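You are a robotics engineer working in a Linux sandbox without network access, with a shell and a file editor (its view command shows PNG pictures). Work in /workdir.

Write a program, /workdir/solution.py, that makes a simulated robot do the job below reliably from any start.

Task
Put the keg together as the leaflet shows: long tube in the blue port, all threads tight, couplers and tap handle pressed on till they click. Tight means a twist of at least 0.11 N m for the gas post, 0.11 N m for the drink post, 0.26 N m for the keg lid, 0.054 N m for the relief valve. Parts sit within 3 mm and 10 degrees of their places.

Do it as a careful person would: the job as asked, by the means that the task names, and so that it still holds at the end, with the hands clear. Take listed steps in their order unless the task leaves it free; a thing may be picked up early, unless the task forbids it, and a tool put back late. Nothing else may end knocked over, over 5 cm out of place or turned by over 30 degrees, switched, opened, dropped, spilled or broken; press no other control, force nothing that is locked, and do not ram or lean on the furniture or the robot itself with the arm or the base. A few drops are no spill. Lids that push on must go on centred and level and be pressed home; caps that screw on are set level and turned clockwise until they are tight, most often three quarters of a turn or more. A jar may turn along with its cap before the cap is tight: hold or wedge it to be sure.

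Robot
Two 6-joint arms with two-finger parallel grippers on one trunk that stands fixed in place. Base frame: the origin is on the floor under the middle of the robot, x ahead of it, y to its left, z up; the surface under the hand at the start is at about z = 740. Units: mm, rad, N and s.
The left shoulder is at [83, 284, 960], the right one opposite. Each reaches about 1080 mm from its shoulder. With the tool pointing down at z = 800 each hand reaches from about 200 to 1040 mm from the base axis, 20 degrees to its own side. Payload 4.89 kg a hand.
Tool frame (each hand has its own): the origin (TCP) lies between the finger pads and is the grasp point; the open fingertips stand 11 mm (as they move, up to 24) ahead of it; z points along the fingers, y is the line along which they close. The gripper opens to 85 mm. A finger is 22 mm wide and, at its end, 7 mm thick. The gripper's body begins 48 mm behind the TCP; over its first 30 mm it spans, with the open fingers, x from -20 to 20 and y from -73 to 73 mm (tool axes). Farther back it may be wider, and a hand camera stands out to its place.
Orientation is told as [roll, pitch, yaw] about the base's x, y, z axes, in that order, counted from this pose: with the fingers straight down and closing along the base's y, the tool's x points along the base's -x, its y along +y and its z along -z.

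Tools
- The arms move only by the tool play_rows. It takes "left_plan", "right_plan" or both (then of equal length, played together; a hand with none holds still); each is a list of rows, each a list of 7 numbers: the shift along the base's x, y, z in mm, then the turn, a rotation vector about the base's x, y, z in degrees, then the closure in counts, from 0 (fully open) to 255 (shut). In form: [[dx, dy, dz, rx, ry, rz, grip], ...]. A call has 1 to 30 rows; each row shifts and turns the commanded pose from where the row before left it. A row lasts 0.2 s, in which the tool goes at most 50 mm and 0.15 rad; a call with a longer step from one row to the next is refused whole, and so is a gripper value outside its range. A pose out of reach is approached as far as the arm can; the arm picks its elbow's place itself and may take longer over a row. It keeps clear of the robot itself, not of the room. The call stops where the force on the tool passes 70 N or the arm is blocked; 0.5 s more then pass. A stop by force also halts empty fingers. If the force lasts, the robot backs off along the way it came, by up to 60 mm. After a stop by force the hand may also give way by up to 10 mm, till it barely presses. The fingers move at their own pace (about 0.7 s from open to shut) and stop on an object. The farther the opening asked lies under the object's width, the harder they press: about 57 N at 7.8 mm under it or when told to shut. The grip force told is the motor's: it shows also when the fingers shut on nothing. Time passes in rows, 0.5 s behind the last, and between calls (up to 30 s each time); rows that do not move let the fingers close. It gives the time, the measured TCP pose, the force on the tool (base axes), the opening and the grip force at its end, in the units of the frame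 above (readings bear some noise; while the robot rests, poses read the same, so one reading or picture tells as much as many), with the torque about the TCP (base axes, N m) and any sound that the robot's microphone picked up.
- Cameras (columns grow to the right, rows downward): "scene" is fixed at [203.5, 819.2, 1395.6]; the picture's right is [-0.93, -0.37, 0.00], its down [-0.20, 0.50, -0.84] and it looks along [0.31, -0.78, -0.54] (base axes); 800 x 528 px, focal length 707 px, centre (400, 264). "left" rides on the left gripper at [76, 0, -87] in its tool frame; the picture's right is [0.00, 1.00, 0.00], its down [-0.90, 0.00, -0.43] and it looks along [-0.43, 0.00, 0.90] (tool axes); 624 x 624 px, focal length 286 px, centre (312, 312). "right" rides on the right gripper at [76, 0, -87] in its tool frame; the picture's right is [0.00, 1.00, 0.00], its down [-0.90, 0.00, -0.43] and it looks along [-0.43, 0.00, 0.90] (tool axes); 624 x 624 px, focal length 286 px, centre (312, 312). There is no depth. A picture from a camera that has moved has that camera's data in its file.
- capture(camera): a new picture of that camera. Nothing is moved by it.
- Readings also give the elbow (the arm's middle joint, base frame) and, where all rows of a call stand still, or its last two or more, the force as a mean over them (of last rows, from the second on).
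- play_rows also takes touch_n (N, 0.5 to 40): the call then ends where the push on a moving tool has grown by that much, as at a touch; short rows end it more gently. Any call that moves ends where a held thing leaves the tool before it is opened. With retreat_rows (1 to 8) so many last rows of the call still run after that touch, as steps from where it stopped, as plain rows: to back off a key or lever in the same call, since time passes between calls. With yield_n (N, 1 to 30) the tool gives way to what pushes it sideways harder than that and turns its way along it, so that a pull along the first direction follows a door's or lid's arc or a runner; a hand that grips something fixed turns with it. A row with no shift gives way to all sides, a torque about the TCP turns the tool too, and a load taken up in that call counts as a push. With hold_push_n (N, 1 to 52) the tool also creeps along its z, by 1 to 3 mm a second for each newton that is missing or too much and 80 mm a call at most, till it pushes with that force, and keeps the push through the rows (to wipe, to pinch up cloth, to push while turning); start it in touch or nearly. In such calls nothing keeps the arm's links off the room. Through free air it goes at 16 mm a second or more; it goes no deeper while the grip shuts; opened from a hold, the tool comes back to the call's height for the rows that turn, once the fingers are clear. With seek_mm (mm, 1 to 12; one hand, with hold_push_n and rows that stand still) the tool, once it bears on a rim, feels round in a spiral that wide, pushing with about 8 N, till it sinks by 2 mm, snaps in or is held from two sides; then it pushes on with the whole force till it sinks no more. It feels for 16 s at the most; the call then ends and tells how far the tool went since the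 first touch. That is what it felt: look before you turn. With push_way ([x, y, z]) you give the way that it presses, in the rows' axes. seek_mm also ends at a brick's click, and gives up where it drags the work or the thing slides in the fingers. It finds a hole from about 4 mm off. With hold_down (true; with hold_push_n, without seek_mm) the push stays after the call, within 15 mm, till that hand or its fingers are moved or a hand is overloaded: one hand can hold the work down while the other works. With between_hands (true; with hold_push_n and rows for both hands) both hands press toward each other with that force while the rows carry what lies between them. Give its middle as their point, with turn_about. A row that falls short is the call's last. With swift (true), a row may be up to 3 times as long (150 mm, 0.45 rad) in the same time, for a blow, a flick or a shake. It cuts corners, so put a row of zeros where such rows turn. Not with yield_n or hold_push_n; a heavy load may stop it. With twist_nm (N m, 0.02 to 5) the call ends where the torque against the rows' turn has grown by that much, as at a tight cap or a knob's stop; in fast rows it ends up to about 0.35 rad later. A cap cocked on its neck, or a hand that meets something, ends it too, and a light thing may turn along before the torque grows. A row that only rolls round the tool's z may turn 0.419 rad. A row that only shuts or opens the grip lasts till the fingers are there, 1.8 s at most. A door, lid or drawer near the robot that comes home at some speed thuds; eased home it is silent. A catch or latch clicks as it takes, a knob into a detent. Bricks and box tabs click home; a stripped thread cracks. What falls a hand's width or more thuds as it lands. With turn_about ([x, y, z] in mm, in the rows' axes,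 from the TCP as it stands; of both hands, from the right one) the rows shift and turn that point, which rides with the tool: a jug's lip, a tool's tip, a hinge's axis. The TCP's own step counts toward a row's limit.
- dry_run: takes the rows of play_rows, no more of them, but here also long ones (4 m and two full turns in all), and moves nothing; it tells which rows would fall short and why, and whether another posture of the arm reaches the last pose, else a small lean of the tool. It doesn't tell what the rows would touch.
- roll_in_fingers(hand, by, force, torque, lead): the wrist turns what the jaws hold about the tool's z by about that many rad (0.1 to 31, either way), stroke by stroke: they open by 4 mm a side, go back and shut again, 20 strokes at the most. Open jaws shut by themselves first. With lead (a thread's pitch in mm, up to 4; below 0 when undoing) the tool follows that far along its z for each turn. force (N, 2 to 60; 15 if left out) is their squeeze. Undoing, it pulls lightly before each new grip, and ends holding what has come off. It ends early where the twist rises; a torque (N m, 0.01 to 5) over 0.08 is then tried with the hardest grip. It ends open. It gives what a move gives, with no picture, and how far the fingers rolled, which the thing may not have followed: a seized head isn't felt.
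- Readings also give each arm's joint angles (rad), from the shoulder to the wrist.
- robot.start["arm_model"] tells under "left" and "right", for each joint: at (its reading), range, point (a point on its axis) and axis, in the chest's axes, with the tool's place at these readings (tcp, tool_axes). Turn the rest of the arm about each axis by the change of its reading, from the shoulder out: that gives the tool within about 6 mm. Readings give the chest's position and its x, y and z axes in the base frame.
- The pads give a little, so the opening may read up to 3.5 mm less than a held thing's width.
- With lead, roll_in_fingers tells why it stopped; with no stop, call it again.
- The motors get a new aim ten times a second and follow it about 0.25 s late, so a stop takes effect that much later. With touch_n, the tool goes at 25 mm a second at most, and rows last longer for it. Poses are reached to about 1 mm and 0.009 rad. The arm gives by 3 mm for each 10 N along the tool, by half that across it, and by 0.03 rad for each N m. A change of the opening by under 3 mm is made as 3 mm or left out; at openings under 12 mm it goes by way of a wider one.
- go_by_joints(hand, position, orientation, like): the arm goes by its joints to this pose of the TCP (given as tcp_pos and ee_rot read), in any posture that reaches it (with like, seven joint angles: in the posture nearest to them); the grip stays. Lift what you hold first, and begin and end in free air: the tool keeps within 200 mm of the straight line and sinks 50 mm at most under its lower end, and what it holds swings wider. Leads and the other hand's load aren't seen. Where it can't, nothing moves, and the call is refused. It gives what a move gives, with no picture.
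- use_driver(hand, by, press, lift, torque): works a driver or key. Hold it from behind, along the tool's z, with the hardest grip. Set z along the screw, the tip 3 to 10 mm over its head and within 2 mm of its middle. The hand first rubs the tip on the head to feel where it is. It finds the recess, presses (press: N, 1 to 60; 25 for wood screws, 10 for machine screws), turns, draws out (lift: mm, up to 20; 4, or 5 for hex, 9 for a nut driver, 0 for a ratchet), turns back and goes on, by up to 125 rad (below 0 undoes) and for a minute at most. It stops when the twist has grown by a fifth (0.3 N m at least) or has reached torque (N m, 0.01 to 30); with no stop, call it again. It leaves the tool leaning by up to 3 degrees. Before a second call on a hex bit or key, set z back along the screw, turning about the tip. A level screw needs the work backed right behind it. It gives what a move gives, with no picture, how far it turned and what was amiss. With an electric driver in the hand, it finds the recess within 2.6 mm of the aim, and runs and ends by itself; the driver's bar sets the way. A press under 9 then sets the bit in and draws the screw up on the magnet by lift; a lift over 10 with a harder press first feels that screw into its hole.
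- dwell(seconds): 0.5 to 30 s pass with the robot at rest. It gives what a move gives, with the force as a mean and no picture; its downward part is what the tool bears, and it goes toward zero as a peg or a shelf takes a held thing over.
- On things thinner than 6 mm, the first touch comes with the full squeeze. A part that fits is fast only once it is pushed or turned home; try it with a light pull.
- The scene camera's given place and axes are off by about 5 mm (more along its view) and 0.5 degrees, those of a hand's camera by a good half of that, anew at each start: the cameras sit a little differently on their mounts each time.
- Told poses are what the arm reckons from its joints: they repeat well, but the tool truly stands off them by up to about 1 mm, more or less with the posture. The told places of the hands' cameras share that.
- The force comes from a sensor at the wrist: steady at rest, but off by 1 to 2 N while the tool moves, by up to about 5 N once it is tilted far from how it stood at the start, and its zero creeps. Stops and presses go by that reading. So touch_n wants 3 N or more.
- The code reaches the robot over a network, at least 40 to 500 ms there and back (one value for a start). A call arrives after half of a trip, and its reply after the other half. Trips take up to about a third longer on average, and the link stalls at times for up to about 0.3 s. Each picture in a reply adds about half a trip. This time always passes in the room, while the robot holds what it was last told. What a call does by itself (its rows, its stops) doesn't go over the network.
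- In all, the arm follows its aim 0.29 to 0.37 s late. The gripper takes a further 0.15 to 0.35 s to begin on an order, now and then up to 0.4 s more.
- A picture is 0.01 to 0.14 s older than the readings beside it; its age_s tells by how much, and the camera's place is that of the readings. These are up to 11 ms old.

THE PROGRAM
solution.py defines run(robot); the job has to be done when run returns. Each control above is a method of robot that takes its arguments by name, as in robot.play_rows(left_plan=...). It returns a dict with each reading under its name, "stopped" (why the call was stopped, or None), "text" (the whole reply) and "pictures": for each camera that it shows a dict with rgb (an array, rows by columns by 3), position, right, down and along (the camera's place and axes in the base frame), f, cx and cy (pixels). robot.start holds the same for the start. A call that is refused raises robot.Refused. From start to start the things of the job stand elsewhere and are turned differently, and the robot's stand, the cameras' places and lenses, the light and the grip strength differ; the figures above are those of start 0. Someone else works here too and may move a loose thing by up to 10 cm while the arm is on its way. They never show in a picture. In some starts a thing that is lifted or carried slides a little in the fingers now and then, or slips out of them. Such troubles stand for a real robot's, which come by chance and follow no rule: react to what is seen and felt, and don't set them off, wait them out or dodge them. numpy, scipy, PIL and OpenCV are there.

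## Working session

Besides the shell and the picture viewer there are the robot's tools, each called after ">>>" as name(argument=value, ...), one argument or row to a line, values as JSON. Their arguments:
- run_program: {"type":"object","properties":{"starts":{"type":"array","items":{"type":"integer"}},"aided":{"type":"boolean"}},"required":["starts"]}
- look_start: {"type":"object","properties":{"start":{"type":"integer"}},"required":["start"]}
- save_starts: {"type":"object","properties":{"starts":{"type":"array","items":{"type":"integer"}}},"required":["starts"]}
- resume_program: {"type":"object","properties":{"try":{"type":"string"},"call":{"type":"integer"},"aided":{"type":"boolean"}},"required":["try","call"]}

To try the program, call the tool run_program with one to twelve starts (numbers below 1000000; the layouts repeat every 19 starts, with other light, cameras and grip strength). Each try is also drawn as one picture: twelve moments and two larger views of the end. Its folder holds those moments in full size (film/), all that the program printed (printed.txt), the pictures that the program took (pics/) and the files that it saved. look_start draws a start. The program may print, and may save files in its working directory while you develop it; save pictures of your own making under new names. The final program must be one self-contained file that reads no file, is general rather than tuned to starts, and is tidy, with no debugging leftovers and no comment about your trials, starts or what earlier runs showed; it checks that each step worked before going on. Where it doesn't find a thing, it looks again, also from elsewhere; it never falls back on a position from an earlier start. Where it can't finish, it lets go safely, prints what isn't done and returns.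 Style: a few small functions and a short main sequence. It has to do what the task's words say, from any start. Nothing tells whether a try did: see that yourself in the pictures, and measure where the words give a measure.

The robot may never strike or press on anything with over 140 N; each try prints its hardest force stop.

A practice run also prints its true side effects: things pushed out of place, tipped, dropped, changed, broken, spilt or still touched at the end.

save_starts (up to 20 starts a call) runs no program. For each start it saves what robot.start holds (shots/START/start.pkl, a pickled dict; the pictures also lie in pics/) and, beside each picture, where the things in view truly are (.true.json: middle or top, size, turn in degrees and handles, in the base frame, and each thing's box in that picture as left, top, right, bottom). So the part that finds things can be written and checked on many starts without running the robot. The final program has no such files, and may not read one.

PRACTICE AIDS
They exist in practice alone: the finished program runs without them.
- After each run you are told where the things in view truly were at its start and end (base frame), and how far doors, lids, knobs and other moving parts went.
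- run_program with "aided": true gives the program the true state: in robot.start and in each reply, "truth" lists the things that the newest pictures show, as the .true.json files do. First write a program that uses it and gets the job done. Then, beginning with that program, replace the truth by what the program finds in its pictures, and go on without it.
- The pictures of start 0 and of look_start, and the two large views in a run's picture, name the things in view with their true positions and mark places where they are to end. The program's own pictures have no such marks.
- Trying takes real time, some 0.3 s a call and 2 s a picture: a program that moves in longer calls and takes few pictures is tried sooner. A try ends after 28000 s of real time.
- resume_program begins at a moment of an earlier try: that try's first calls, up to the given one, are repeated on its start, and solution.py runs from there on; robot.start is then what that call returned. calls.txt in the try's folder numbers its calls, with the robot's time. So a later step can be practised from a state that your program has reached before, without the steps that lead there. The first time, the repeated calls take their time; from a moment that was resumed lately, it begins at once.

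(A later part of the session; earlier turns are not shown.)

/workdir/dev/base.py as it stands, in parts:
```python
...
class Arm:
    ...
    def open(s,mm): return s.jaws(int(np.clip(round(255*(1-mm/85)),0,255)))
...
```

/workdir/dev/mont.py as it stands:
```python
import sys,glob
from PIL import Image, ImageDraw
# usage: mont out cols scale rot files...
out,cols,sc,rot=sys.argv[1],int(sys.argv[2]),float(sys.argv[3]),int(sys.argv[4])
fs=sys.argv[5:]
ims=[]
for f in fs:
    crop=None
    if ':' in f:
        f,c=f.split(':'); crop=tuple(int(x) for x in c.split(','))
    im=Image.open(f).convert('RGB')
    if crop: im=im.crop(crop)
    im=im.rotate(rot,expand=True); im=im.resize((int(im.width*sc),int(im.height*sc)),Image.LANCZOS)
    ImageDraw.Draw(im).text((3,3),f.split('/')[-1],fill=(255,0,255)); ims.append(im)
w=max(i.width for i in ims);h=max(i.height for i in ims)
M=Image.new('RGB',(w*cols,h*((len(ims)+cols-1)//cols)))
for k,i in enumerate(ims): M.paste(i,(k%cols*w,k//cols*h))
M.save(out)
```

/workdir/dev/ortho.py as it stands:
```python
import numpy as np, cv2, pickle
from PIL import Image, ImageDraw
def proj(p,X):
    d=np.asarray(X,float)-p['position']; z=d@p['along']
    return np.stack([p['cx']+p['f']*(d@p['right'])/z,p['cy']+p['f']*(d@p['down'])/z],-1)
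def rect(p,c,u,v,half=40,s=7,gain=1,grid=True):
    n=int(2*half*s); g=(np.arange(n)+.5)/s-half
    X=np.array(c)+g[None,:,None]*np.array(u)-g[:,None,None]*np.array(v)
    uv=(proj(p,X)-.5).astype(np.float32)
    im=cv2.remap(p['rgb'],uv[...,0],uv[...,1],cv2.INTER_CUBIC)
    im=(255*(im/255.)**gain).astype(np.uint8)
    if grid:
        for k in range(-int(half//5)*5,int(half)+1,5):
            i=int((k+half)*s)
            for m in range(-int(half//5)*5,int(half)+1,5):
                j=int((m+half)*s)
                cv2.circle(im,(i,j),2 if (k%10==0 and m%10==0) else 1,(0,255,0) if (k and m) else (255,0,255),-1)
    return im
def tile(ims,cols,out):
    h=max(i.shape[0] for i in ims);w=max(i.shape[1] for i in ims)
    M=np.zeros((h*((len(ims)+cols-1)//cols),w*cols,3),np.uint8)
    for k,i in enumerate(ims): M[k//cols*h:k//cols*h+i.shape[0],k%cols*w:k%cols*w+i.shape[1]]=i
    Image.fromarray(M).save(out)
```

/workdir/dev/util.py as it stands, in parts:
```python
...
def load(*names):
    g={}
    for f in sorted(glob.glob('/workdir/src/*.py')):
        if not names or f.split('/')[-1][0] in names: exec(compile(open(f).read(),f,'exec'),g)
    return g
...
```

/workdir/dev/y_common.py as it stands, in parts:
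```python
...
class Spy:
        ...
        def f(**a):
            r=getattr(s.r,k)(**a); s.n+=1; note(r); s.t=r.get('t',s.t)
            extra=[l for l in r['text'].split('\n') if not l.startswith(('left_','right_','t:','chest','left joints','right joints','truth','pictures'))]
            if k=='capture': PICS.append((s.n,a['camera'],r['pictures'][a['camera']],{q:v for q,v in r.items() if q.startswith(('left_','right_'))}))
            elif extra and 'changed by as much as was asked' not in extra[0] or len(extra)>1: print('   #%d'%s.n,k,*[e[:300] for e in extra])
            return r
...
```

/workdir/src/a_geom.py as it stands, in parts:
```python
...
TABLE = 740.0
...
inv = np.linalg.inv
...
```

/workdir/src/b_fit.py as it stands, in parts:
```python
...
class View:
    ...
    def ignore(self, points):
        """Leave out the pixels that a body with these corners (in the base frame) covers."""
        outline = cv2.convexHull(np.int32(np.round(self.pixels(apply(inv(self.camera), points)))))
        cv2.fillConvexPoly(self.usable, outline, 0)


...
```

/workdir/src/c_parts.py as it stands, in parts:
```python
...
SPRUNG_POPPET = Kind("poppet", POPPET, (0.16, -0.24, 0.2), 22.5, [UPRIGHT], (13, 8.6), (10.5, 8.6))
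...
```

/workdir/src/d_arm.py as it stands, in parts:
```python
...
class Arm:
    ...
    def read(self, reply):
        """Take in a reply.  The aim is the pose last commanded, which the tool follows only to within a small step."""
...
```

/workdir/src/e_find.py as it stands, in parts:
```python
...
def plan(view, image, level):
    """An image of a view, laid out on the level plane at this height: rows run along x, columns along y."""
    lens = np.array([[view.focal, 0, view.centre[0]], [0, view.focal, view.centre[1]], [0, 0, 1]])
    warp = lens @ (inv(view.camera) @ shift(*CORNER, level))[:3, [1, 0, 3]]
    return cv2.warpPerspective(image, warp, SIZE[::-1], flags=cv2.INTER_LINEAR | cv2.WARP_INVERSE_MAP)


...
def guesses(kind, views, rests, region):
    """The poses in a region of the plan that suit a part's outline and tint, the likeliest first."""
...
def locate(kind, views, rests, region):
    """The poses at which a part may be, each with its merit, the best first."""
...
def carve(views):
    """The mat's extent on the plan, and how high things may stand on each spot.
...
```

>>> run_program(
  starts=[0,6,7,8,10,11],
  aided=true,
)

```text
start 0: the program ran to its end; ended at 155 s after 92 calls; force stops 0; side effects: none; picture: runs/016_start0/film.png
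truly, at the start (base frame, mm): small keg middle [465.0, -10.0, 813.0], turned -91.0 degrees; short gas tube middle [553.0, -145.0, 769.0], turned -102.0 degrees; sprung poppet middle [289.0, 254.0, 753.0], turned 114.0 degrees; long dip tube middle [533.0, 144.0, 813.0], turned -90.0 degrees; sprung poppet middle [496.0, 195.0, 753.0], turned -81.0 degrees; neck gasket middle [631.0, 125.0, 745.0], turned 166.0 degrees; gas post middle [284.0, 204.0, 751.0], turned -68.0 degrees; gas coupler middle [605.0, -243.0, 753.0], turned 17.0 degrees; drink post middle [614.0, 227.0, 751.0], turned 78.0 degrees; tap coupler middle [321.0, -13.0, 750.0], turned -40.0 degrees; keg lid middle [615.0, -141.0, 755.0], turned 115.0 degrees; relief valve middle [621.0, 27.0, 750.0], turned 78.0 degrees; tap handle middle [368.0, -185.0, 750.0], turned 147.0 degrees; end panel middle [500.0, -336.0, 844.0], turned -90.0 degrees; end panel middle [500.0, -372.0, 844.0], turned -90.0 degrees; short divider middle [378.0, -336.0, 771.0], turned -90.0 degrees
truly, at the end (base frame, mm): small keg middle [465.0, -10.0, 813.0], turned -91.0 degrees; short gas tube middle [553.0, -145.0, 769.0], turned -102.0 degrees; sprung poppet middle [289.0, 254.0, 753.0], turned 114.0 degrees; long dip tube middle [533.0, 144.0, 813.0], turned -90.0 degrees; sprung poppet middle [496.0, 195.0, 753.0], turned -81.0 degrees; neck gasket middle [631.0, 125.0, 745.0], turned 166.0 degrees; gas post middle [284.0, 204.0, 751.0], turned -68.0 degrees; gas coupler middle [605.0, -243.0, 753.0], turned 17.0 degrees; drink post middle [614.0, 227.0, 751.0], turned 78.0 degrees; tap coupler middle [321.0, -13.0, 750.0], turned -40.0 degrees; keg lid middle [615.0, -141.0, 755.0], turned 115.0 degrees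; relief valve middle [621.0, 27.0, 750.0], turned 78.0 degrees; tap handle middle [368.0, -185.0, 750.0], turned 147.0 degrees; end panel middle [500.0, -372.0, 844.0], turned -90.0 degrees; side slat middle [440.0, -444.0, 771.0], turned 0.0 degrees; carrier base middle [445.0, -605.0, 746.0], turned -90.0 degrees
cpu 49.575834687000004 t 154.4 calls 92
keg left [ 0.41 -0.37] -0.1425484703846962 [ 0.45  1.24 -2.34 -0.   -0.   -0.  ]
keg right [ 0.03 -0.04] -0.27285330287035947 [-2.75 -1.19 -0.69 -0.01  0.    0.  ]
gasket [630.74 125.26 740.41] err [ 0.24 -0.26 -0.41] there is no room for a hand at the gasket 0.3
relief valve [618.43  14.47 750.05] err [ 0.01  1.39 -0.02] left lean 10 0.1
tap coupler [314.29  18.61 756.53] err [-0.36 -8.14 -4.43] left lean 12 0.1

start 6: the program ran to its end; ended at 188 s after 112 calls; force stops 0; side effects: none; picture: runs/016_start6/film.png
truly, at the start (base frame, mm): small keg middle [536.0, -117.0, 813.0], turned -83.0 degrees; short gas tube middle [376.0, -19.0, 769.0], turned -131.0 degrees; sprung poppet middle [560.0, 100.0, 753.0], turned -5.0 degrees; long dip tube middle [618.0, 34.0, 813.0], turned -97.0 degrees; sprung poppet middle [409.0, -154.0, 753.0], turned 9.0 degrees; neck gasket middle [631.0, -263.0, 745.0], turned 100.0 degrees; gas post middle [519.0, 152.0, 751.0], turned 162.0 degrees; gas coupler middle [363.0, -292.0, 753.0], turned -126.0 degrees; drink post middle [399.0, 110.0, 751.0], turned 120.0 degrees; tap coupler middle [585.0, -357.0, 750.0], turned -22.0 degrees; keg lid middle [467.0, -263.0, 755.0], turned -84.0 degrees; relief valve middle [678.0, 60.0, 750.0], turned -173.0 degrees; tap handle middle [729.0, -54.0, 750.0], turned 167.0 degrees; end panel middle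 [600.0, -436.0, 844.0], turned -90.0 degrees; end panel middle [600.0, -472.0, 844.0], turned -90.0 degrees; short divider middle [478.0, -436.0, 771.0], turned -90.0 degrees
truly, at the end (base frame, mm): small keg middle [536.0, -117.0, 813.0], turned -83.0 degrees; short gas tube middle [376.0, -19.0, 769.0], turned -131.0 degrees; sprung poppet middle [560.0, 100.0, 753.0], turned -5.0 degrees; long dip tube middle [618.0, 34.0, 813.0], turned -97.0 degrees; sprung poppet middle [409.0, -154.0, 753.0], turned 9.0 degrees; neck gasket middle [631.0, -263.0, 745.0], turned 100.0 degrees; gas post middle [519.0, 152.0, 751.0], turned 162.0 degrees; gas coupler middle [363.0, -292.0, 753.0], turned -126.0 degrees; drink post middle [399.0, 110.0, 751.0], turned 120.0 degrees; tap coupler middle [585.0, -357.0, 750.0], turned -22.0 degrees; keg lid middle [467.0, -263.0, 755.0], turned -84.0 degrees; relief valve middle [678.0, 60.0, 750.0], turned -173.0 degrees; tap handle middle [729.0, -54.0, 750.0], turned 167.0 degrees; small flask middle [430.0, 495.0, 781.0], turned -90.0 degrees; end panel middle [600.0, -472.0, 844.0], turned -90.0 degrees; short divider middle [478.0, -472.0, 771.0], turned -90.0 degrees
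cpu 45.061029295999994 t 187.5 calls 112
keg left [-0.57 -0.91] 0.24249289273141983 [ 0.16 -1.18  0.06 -0.   -0.01 -0.  ]
keg right [ 2.01 -0.65] 0.24725382000507068 [ 0.48 -2.54  1.83  0.   -0.   -0.  ]
poppet [ 410.22 -155.79  740.1 ] err [-1.28  1.79 -0.6 ] right lean 8 0.1
gasket [ 632.25 -264.23  740.16] err [-1.26  1.23 -0.16] there is no room for a hand at the gasket 0.3
gas coupler [ 356.09 -272.35  756.38] err [-5.45 -1.8  -2.64] right lean 10 0.1

start 7: the program ran to its end; ended at 164 s after 115 calls; force stops 0; side effects: none; picture: runs/016_start7/film.png
truly, at the start (base frame, mm): small keg middle [504.0, 20.0, 813.0], turned -89.0 degrees; short gas tube middle [359.0, 8.0, 769.0], turned 96.0 degrees; sprung poppet middle [371.0, 120.0, 753.0], turned 141.0 degrees; long dip tube middle [566.0, 212.0, 813.0], turned -70.0 degrees; sprung poppet middle [495.0, -106.0, 753.0], turned -45.0 degrees; neck gasket middle [563.0, -186.0, 745.0], turned -175.0 degrees; gas post middle [657.0, 152.0, 751.0], turned -77.0 degrees; gas coupler middle [341.0, -261.0, 753.0], turned 32.0 degrees; drink post middle [680.0, 14.0, 751.0], turned 140.0 degrees; tap coupler middle [387.0, -152.0, 750.0], turned -163.0 degrees; keg lid middle [702.0, -63.0, 755.0], turned -115.0 degrees; relief valve middle [315.0, -179.0, 750.0], turned -24.0 degrees; tap handle middle [319.0, 151.0, 750.0], turned 174.0 degrees; wooden lid middle [380.0, 345.0, 754.0], turned -90.0 degrees; small sieve middle [380.0, 427.0, 748.0], turned -90.0 degrees; tube rack middle [497.0, 187.0, 757.0], turned -70.0 degrees
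truly, at the end (base frame, mm): small keg middle [504.0, 20.0, 813.0], turned -89.0 degrees; short gas tube middle [359.0, 8.0, 769.0], turned 96.0 degrees; sprung poppet middle [371.0, 120.0, 753.0], turned 141.0 degrees; long dip tube middle [566.0, 212.0, 813.0], turned -70.0 degrees; sprung poppet middle [495.0, -106.0, 753.0], turned -45.0 degrees; neck gasket middle [563.0, -186.0, 745.0], turned -175.0 degrees; gas post middle [657.0, 152.0, 751.0], turned -77.0 degrees; gas coupler middle [341.0, -261.0, 753.0], turned 32.0 degrees; drink post middle [680.0, 14.0, 751.0], turned 140.0 degrees; tap coupler middle [387.0, -152.0, 750.0], turned -163.0 degrees; keg lid middle [702.0, -63.0, 755.0], turned -115.0 degrees; relief valve middle [315.0, -179.0, 750.0], turned -24.0 degrees; tap handle middle [319.0, 151.0, 750.0], turned 174.0 degrees; carrying handle middle [376.0, -605.0, 761.0], turned 0.0 degrees; side slat middle [490.0, -444.0, 771.0], turned 0.0 degrees; handle rest middle [375.0, -605.0, 749.0], turned -90.0 degrees
cpu 47.395976184 t 164.2 calls 115
keg left [ 0.74 -0.67] -0.3413235719029615 [ 0.24  0.04 -2.88 -0.   -0.   -0.  ]
keg right [0.22 1.18] -0.04843524090316009 [ 0.83  1.9   2.19 -0.   -0.    0.  ]
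poppet [ 495.04 -105.29  740.09] err [-0.05 -0.71 -0.59] right lean 16 0.1
gasket [ 563.49 -185.28  740.17] err [-0.51 -0.72 -0.17] there is no room for a hand at the gasket 0.4
relief valve [ 304.14 -172.83  750.04] err [ 0.89 -2.17 -0.02] right lean 10 0.1
tap coupler [ 417.44 -162.35  756.45] err [-11.28  -2.25  -4.34] right lean 0 0.1

start 8: the program ran to its end; ended at 158 s after 109 calls; force stops 0; side effects: none; picture: runs/016_start8/film.png
truly, at the start (base frame, mm): small keg middle [417.0, -15.0, 813.0], turned -82.0 degrees; short gas tube middle [544.0, 92.0, 769.0], turned -18.0 degrees; sprung poppet middle [328.0, 232.0, 753.0], turned 74.0 degrees; long dip tube middle [481.0, 130.0, 813.0], turned -92.0 degrees; sprung poppet middle [284.0, 8.0, 753.0], turned 8.0 degrees; neck gasket middle [435.0, -188.0, 745.0], turned 101.0 degrees; gas post middle [261.0, 240.0, 751.0], turned 34.0 degrees; gas coupler middle [344.0, -192.0, 753.0], turned -26.0 degrees; drink post middle [473.0, 217.0, 751.0], turned 85.0 degrees; tap coupler middle [238.0, -70.0, 750.0], turned -50.0 degrees; keg lid middle [237.0, 117.0, 755.0], turned 153.0 degrees; relief valve middle [262.0, -142.0, 750.0], turned 104.0 degrees; tap handle middle [248.0, 17.0, 750.0], turned 171.0 degrees; end panel middle [450.0, -336.0, 844.0], turned -90.0 degrees; enamel tray middle [460.0, 455.0, 750.0], turned -90.0 degrees; end panel middle [450.0, -372.0, 844.0], turned -90.0 degrees
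truly, at the end (base frame, mm): small keg middle [417.0, -15.0, 813.0], turned -82.0 degrees; short gas tube middle [544.0, 92.0, 769.0], turned -18.0 degrees; sprung poppet middle [328.0, 232.0, 753.0], turned 74.0 degrees; long dip tube middle [481.0, 130.0, 813.0], turned -92.0 degrees; neck gasket middle [435.0, -188.0, 745.0], turned 101.0 degrees; gas post middle [261.0, 240.0, 751.0], turned 34.0 degrees; gas coupler middle [344.0, -192.0, 753.0], turned -26.0 degrees; drink post middle [473.0, 217.0, 751.0], turned 85.0 degrees; tap coupler middle [238.0, -70.0, 750.0], turned -50.0 degrees; keg lid middle [237.0, 117.0, 755.0], turned 153.0 degrees; relief valve middle [262.0, -142.0, 750.0], turned 104.0 degrees; end panel middle [450.0, -372.0, 844.0], turned -90.0 degrees; side slat middle [390.0, -444.0, 771.0], turned 0.0 degrees; carrier base middle [395.0, -605.0, 746.0], turned -90.0 degrees; handle knob middle [500.0, -545.0, 750.0], turned -90.0 degrees; end panel middle [450.0, -336.0, 844.0], turned -90.0 degrees
cpu 49.654808992 t 157.8 calls 109
keg left [-1.26 -0.79] 0.45770587093487336 [-1.14  0.19 -4.45 -0.    0.01  0.  ]
keg right [ 1.4  -0.94] 0.34864058339159953 [ 2.93 -0.12 -1.5   0.   -0.   -0.  ]
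poppet [181.86 120.62 740.  ] err [ 102.07 -112.62   -0.5 ] left lean 0 0.1
gasket [ 436.29 -188.8   740.21] err [-1.3   0.8  -0.21] there is no room for a hand at the gasket 0.3
tap coupler [238.86 -38.64 756.44] err [ -2.17 -10.97  -4.34] right lean 0 0.1

start 10: the program ran to its end; ended at 155 s after 106 calls; force stops 0; side effects: none; picture: runs/016_start10/film.png
truly, at the start (base frame, mm): small keg middle [487.0, -36.0, 813.0], turned -90.0 degrees; short gas tube middle [428.0, -150.0, 769.0], turned -90.0 degrees; sprung poppet middle [330.0, 89.0, 753.0], turned 167.0 degrees; long dip tube middle [607.0, 116.0, 813.0], turned -97.0 degrees; sprung poppet middle [442.0, 178.0, 753.0], turned 36.0 degrees; neck gasket middle [662.0, -225.0, 745.0], turned 41.0 degrees; gas post middle [646.0, -43.0, 751.0], turned -128.0 degrees; gas coupler middle [539.0, -241.0, 753.0], turned -84.0 degrees; drink post middle [380.0, 155.0, 751.0], turned 89.0 degrees; tap coupler middle [453.0, -225.0, 750.0], turned 24.0 degrees; keg lid middle [344.0, -19.0, 755.0], turned -17.0 degrees; relief valve middle [648.0, -316.0, 750.0], turned 26.0 degrees; tap handle middle [497.0, -316.0, 750.0], turned 158.0 degrees; end panel middle [550.0, -386.0, 844.0], turned -90.0 degrees; end panel middle [550.0, -422.0, 844.0], turned -90.0 degrees; tube rack middle [534.0, 126.0, 757.0], turned -97.0 degrees
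truly, at the end (base frame, mm): small keg middle [487.0, -36.0, 813.0], turned -90.0 degrees; short gas tube middle [428.0, -150.0, 769.0], turned -90.0 degrees; sprung poppet middle [330.0, 89.0, 753.0], turned 167.0 degrees; long dip tube middle [607.0, 116.0, 813.0], turned -97.0 degrees; sprung poppet middle [442.0, 178.0, 753.0], turned 36.0 degrees; neck gasket middle [662.0, -225.0, 745.0], turned 41.0 degrees; gas post middle [646.0, -43.0, 751.0], turned -128.0 degrees; gas coupler middle [539.0, -241.0, 753.0], turned -84.0 degrees; drink post middle [380.0, 155.0, 751.0], turned 89.0 degrees; tap coupler middle [453.0, -225.0, 750.0], turned 24.0 degrees; relief valve middle [648.0, -316.0, 750.0], turned 26.0 degrees; tap handle middle [497.0, -316.0, 750.0], turned 158.0 degrees; end panel middle [550.0, -422.0, 844.0], turned -90.0 degrees; side slat middle [490.0, -494.0, 771.0], turned 0.0 degrees; side slat middle [490.0, -458.0, 771.0], turned 0.0 degrees; end panel middle [550.0, -386.0, 844.0], turned -90.0 degrees
cpu 45.74484374 t 155.2 calls 106
keg left [0.14 1.34] -0.19729257507583497 [-0.95  0.35 -0.26 -0.    0.    0.  ]
keg right [-1.45 -0.3 ] -0.26320340774525164 [-0.45  0.94  6.38  0.    0.    0.  ]
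gasket [ 661.23 -225.13  740.47] err [ 0.76  0.13 -0.47] there is no room for a hand at the gasket 0.4
relief valve [ 634.81 -322.03  750.04] err [ 3.49  1.73 -0.01] left lean 5 0.1
tap coupler [ 421.07 -217.41  756.41] err [12.62  1.15 -4.3 ] right lean 0 0.1
tap handle [ 472.43 -306.29  748.72] err [ 0.84  1.16 -1.26] left lean 7 0.1

start 11: the program ran to its end; ended at 161 s after 101 calls; force stops 0; side effects: none; picture: runs/016_start11/film.png
truly, at the start (base frame, mm): small keg middle [443.0, 78.0, 813.0], turned -80.0 degrees; short gas tube middle [583.0, 48.0, 769.0], turned 48.0 degrees; sprung poppet middle [601.0, 211.0, 753.0], turned -167.0 degrees; long dip tube middle [473.0, 277.0, 813.0], turned -77.0 degrees; sprung poppet middle [590.0, -19.0, 753.0], turned 0.0 degrees; neck gasket middle [257.0, -68.0, 745.0], turned -121.0 degrees; gas post middle [544.0, 320.0, 751.0], turned -118.0 degrees; gas coupler middle [261.0, 22.0, 753.0], turned 169.0 degrees; drink post middle [406.0, 345.0, 751.0], turned 31.0 degrees; tap coupler middle [280.0, -166.0, 750.0], turned -92.0 degrees; keg lid middle [525.0, -95.0, 755.0], turned -36.0 degrees; relief valve middle [349.0, -126.0, 750.0], turned 161.0 degrees; tap handle middle [521.0, -176.0, 750.0], turned -142.0 degrees; end panel middle [450.0, -236.0, 844.0], turned -90.0 degrees; end panel middle [450.0, -272.0, 844.0], turned -90.0 degrees; keg leaflet middle [731.0, 134.0, 873.0], turned -93.0 degrees
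truly, at the end (base frame, mm): small keg middle [443.0, 78.0, 813.0], turned -80.0 degrees; short gas tube middle [583.0, 48.0, 769.0], turned 48.0 degrees; sprung poppet middle [601.0, 211.0, 753.0], turned -167.0 degrees; long dip tube middle [473.0, 277.0, 813.0], turned -77.0 degrees; sprung poppet middle [590.0, -19.0, 753.0], turned 0.0 degrees; neck gasket middle [257.0, -68.0, 745.0], turned -121.0 degrees; gas post middle [544.0, 320.0, 751.0], turned -118.0 degrees; gas coupler middle [261.0, 22.0, 753.0], turned 169.0 degrees; drink post middle [406.0, 345.0, 751.0], turned 31.0 degrees; tap coupler middle [280.0, -166.0, 750.0], turned -92.0 degrees; keg lid middle [525.0, -95.0, 755.0], turned -36.0 degrees; relief valve middle [349.0, -126.0, 750.0], turned 161.0 degrees; tap handle middle [521.0, -176.0, 750.0], turned -142.0 degrees; enamel tray middle [460.0, 555.0, 750.0], turned -90.0 degrees; carrier base middle [395.0, -505.0, 746.0], turned -90.0 degrees; flask funnel middle [280.0, 610.0, 768.0], turned -90.0 degrees
cpu 50.310405519 t 161.4 calls 101
keg left [-0.54 -0.49] 0.10472084948965232 [-1.62 -2.01  4.45 -0.   -0.   -0.  ]
keg right [ 0.9 -1.1] -0.4342555230991536 [-0.82 -2.28 -0.42  0.   -0.   -0.  ]
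drink post [387.26 332.47 751.56] err [ 2.53  2.73 -0.23] left lean 7 0.1
gasket [257.2  -68.81 740.39] err [-0.21  0.81 -0.39] there is no room for a hand at the gasket 0.3
gas coupler [277.84  37.03 756.51] err [-2.47  3.03 -2.77] left lean 17 0.4
tap coupler [ 300.37 -142.35  756.54] err [ 4.08 -5.88 -4.44] left lean 7 0.1
tap handle [ 500.03 -191.97  748.67] err [ 0.36  0.26 -1.21] left lean 14 0.1
```

```bash
cd /workdir; python3 dev/mont.py view/h.png 3 0.6 0 runs/016_start*/heights.png
```

```text
(no output)
```

View /workdir/view/h.png

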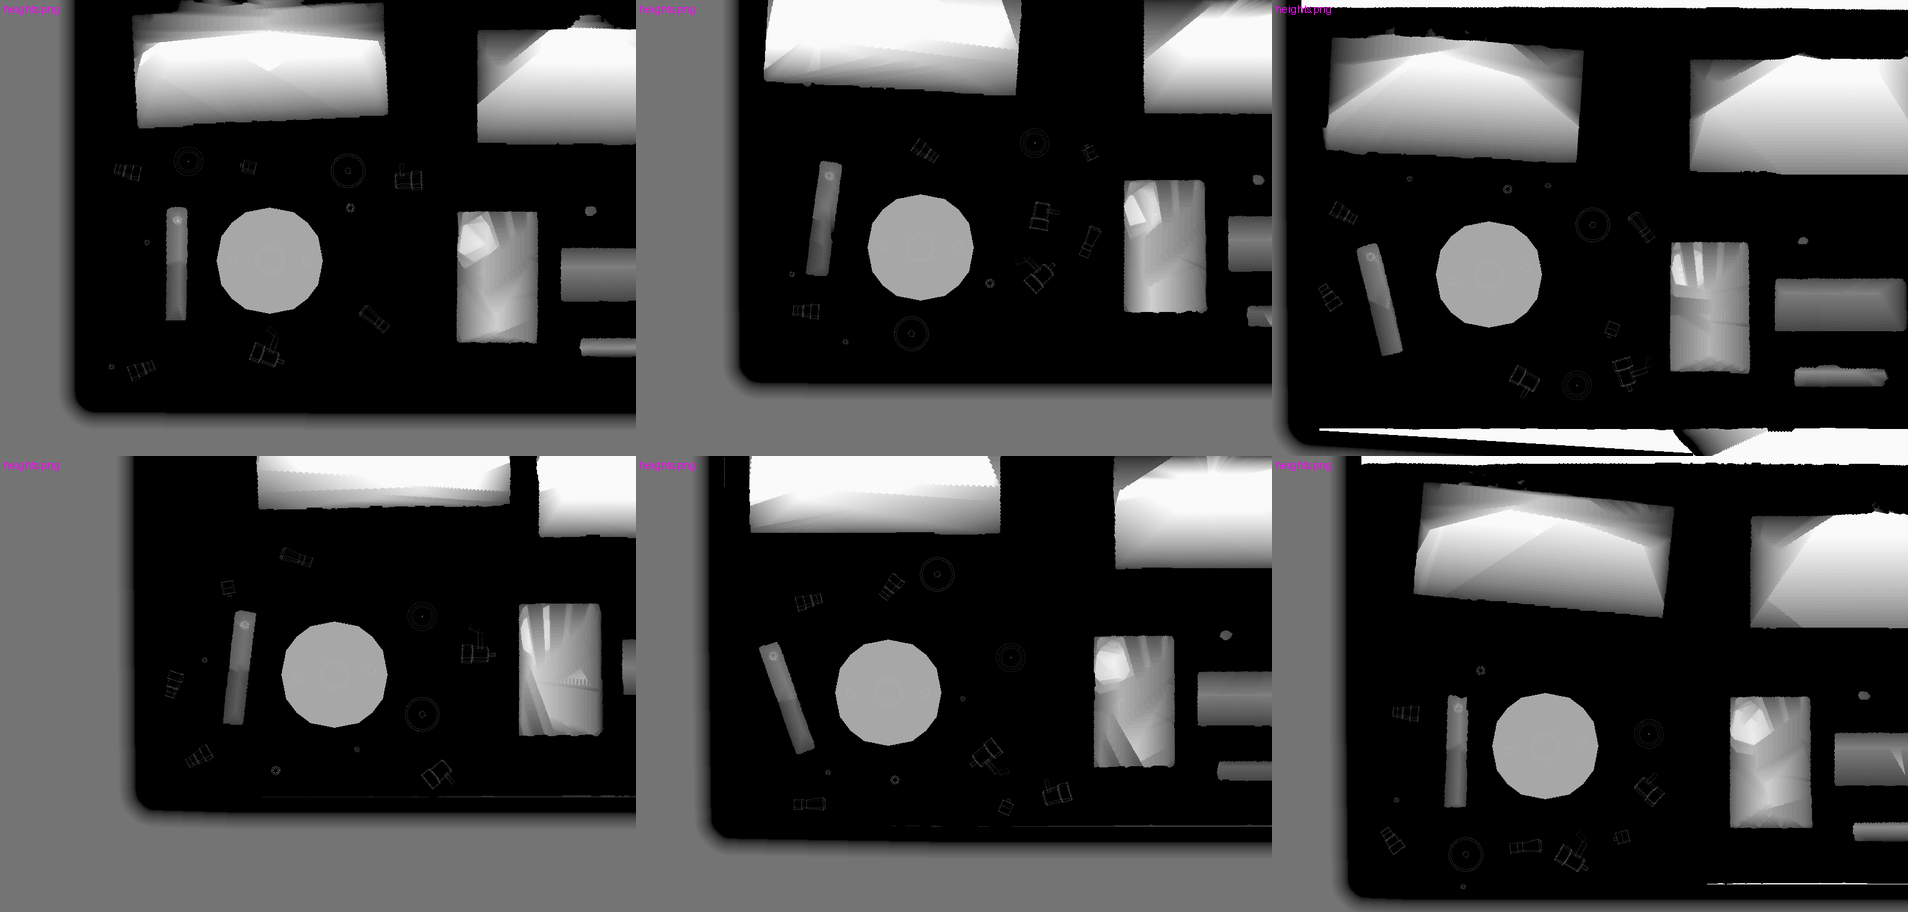

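```bash
cd /workdir; cat >> dev/util.py <<'EOF'
def replay(g,f):
    """survey views of a y1 data file, calibrated (cached)"""
    import os
    P,T,S=pickle.load(open(f,'rb'))
    class Rb: start=S
    arms={n:g['Arm'](Rb,n) for n in('left','right')}; V={n:[] for n in arms}
    for n,cam,pic,rd in P:
        a=arms[cam]; a.read(rd); v=g['View'](pic); v.tool=a.pose; v.hand=cam
        for box in g['gripper_boxes'](a.width)[:-2]: v.ignore(g['apply'](a.pose,g['grid'](*box)))
        V[cam].append(v)
    c=f.replace('data.pkl','cal.pkl')
    if not os.path.exists(c):
        k=T['small keg'][0]; K=g['shift'](*k['centre'][:2],740)@g['turn'](g['Z'],k['yaw']); out={}
        for n in V:
            place=lambda x,v: g['inv'](v.camera@g['twist'](x[:6]))@K@g['twist']([x[6],x[7],0,0,0,x[8]])
            x,s=g['fit'](g['KEG'],V[n][-5:],place,[3,3,3,.006,.006,.006,5,5,.05],g['WIDE'])
            out[n]=g['twist'](x[:6]),K@g['twist']([x[6],x[7],0,0,0,x[8]])
        pickle.dump(out,open(c,'wb'))
    cal=pickle.load(open(c,'rb')); far=[]
    for n in V:
        arms[n].mount,arms[n].keg=cal[n]
        for v in V[n]: v.camera=v.camera@cal[n][0]
        far+=[g['study'](v) for v in V[n][:-5]]
    for v in far: v.ignore(g['skin'](g['KEG'][:1],cal['left'][1]))
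    return far,T,arms
EOF
cat > dev/u1.py <<'EOF'
from util import *
g=load('a','b','c','d','e','f'); globals().update({k:v for k,v in g.items() if k[0]!='_'})
from PIL import Image
for s in sys.argv[1:]:
    V,T,arms=replay(g,f'/workdir/runs/016_start{s}/data.pkl')
    mat,gr=carve(V)
    print(s,[t['centre'][:2] for t in T['sprung poppet']])
    print(' guesses',[(round(float(a),3),p[:2,3]) for a,p in guesses(SPRUNG_POPPET,V,SPRUNG_POPPET.rests,mat)[:8]])
    print(' located',[(round(float(a),3),p[:2,3].round()) for a,p in locate(SPRUNG_POPPET,V,SPRUNG_POPPET.rests,mat)])
    tot=0;w=0
    for v in V:
        k=plan(v,v.steep*v.usable,TABLE+22)[...,None]; tot=tot+k*plan(v,v.image,TABLE+22); w=w+k
    Image.fromarray(np.uint8(255*(tot/(w+1e-3)/255)**.7)[::-1,::-1]).save(f'/workdir/view/m{s}.png')
EOF
cd dev; python3 u1.py 8 11 0; cd ..; python3 dev/mont.py view/h.png 2 0.9 0 view/m8.png view/m11.png
```

```text
Traceback (most recent call last):
  File "/workdir/dev/u1.py", line 5, in <module>
    V,T,arms=replay(g,f'/workdir/runs/016_start{s}/data.pkl')
             ~~~~~~^^^^^^^^^^^^^^^^^^^^^^^^^^^^^^^^^^^^^^^^^^
  File "/workdir/dev/util.py", line 46, in replay
    a=arms[cam]; a.read(rd); v=g['View'](pic); v.tool=a.pose; v.hand=cam
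                 ~~~~~~^^^^
  File "/workdir/src/d_arm.py", line 36, in read
    self.pose = shift(*reply[self.name + "_tcp_pos"])
                       ~~~~~^^^^^^^^^^^^^^^^^^^^^^^^
KeyError: 'left_tcp_pos'
Traceback (most recent call last):
  File "/workdir/dev/mont.py", line 11, in <module>
    im=Image.open(f).convert('RGB')
       ~~~~~~~~~~^^^
FileNotFoundError: [Errno 2] No such file or directory: 'view/m8.png'
```

View /workdir/view/h.png

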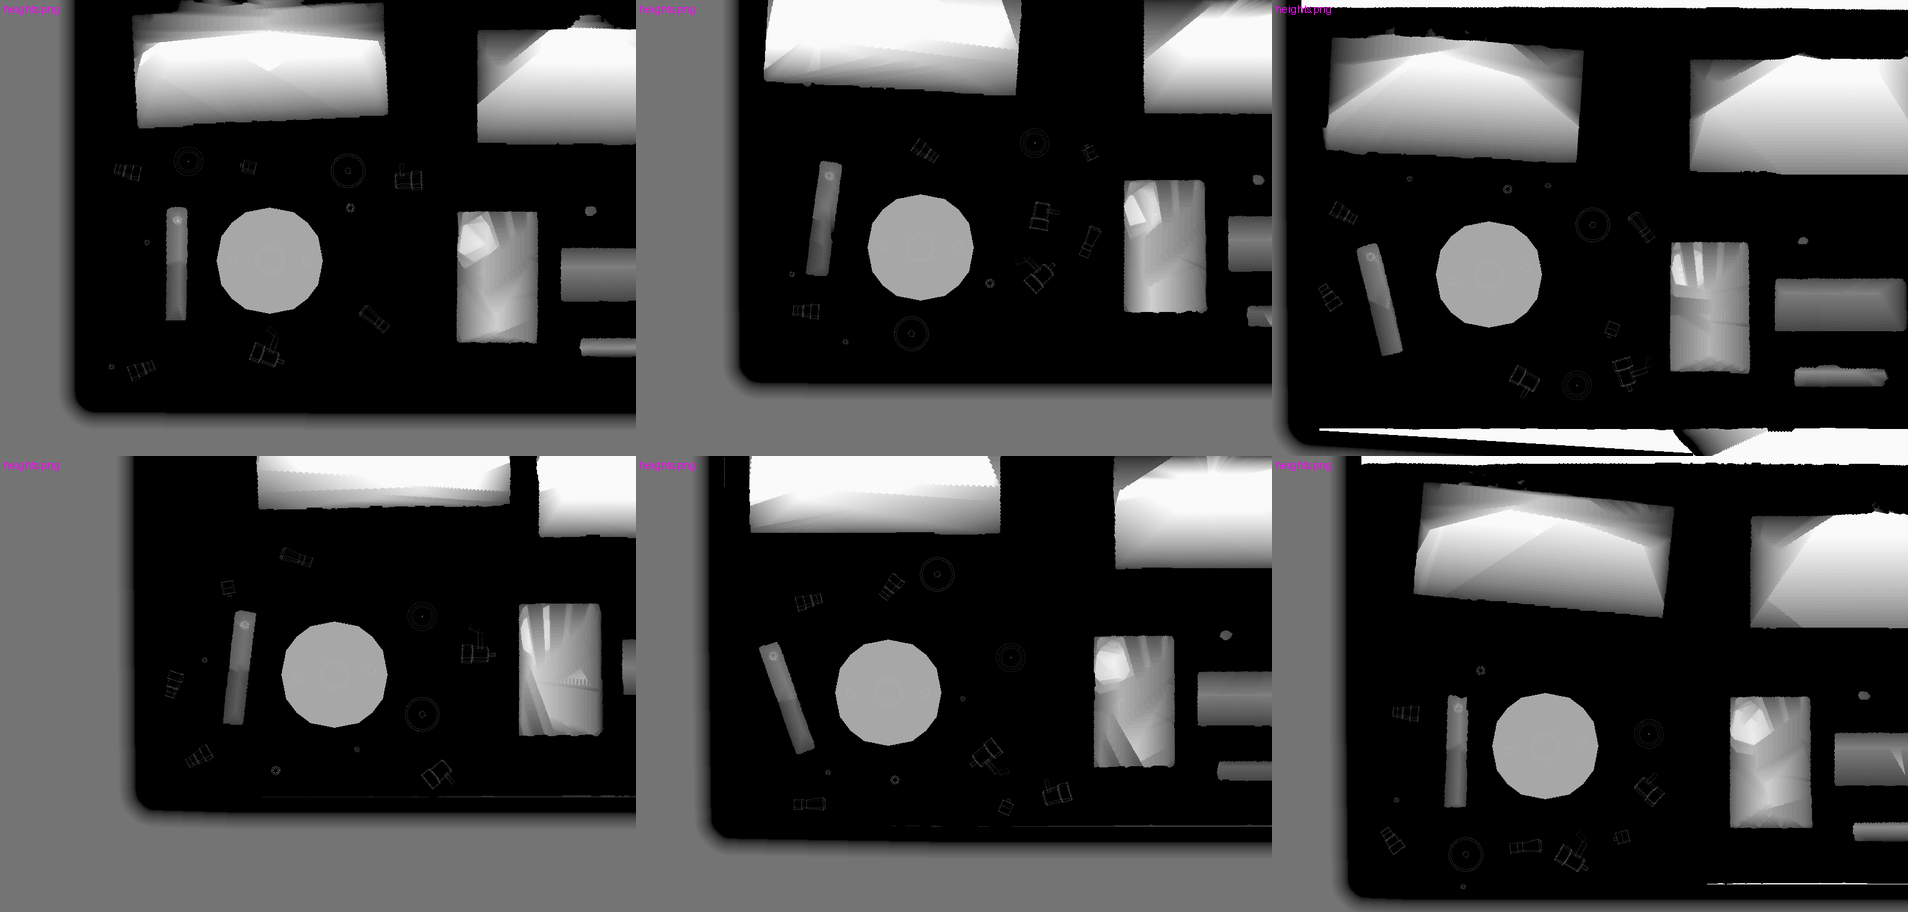

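```bash
cd /workdir; python3 - <<'EOF'
s=open('dev/util.py').read()
s=s.replace("a=arms[cam]; a.read(rd); v=g['View'](pic); v.tool=a.pose; v.hand=cam","a=arms[cam]; v=g['View'](pic); M=np.eye(4); M[:3,:3]=g['Rotation'].from_matrix(np.array([[0,1,0],[-.9,0,-.43],[-.43,0,.9]]).T).as_matrix(); M[:3,3]=76,0,-87; a.pose=v.tool=v.camera@np.linalg.inv(M); v.hand=cam")
open('dev/util.py','w').write(s)
EOF
cd dev; python3 u1.py 8 11 0; cd ..; python3 dev/mont.py view/h2.png 2 0.9 0 view/m8.png view/m11.png
```

```text
8 [[328.0, 232.0], [284.0, 8.0]]
 guesses [(0.401, array([326., 232.])), (0.252, array([285.,   8.])), (0.242, array([275., 249.])), (0.241, array([ 183., -129.])), (0.216, array([182., 121.])), (0.19, array([473., 234.])), (0.138, array([ 353., -175.])), (0.137, array([ 425., -454.]))]
 located [(0.176, array([326., 232.])), (0.078, array([285.,   8.])), (0.078, array([182., 121.])), (0.077, array([274., 249.])), (0.064, array([ 184., -129.])), (0.057, array([473., 233.]))]
11 [[601.0, 211.0], [590.0, -19.0]]
 guesses [(0.355, array([602., 209.])), (0.299, array([591., -20.])), (0.296, array([ 180., -255.])), (0.286, array([184., 245.])), (0.225, array([ 180., -132.])), (0.192, array([536., 302.])), (0.181, array([184., 119.])), (0.169, array([ 181., -378.]))]
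 located [(0.145, array([602., 210.])), (0.126, array([590., -21.])), (0.08, array([184., 245.])), (0.062, array([ 180., -255.])), (0.057, array([536., 303.])), (0.05, array([ 181., -132.]))]
0 [[289.0, 254.0], [496.0, 195.0]]
 guesses [(0.386, array([288., 253.])), (0.352, array([495., 195.])), (0.178, array([616., 245.])), (0.173, array([ 615., -141.])), (0.147, array([ 410., -453.])), (0.146, array([290., 187.])), (0.137, array([ 541., -345.])), (0.135, array([ 443., -344.]))]
 located [(0.174, array([288., 254.])), (0.157, array([496., 195.])), (0.062, array([615., 244.])), (0.062, array([ 615., -141.])), (0.048, array([289., 187.])), (0.04, array([ 410., -451.]))]
```

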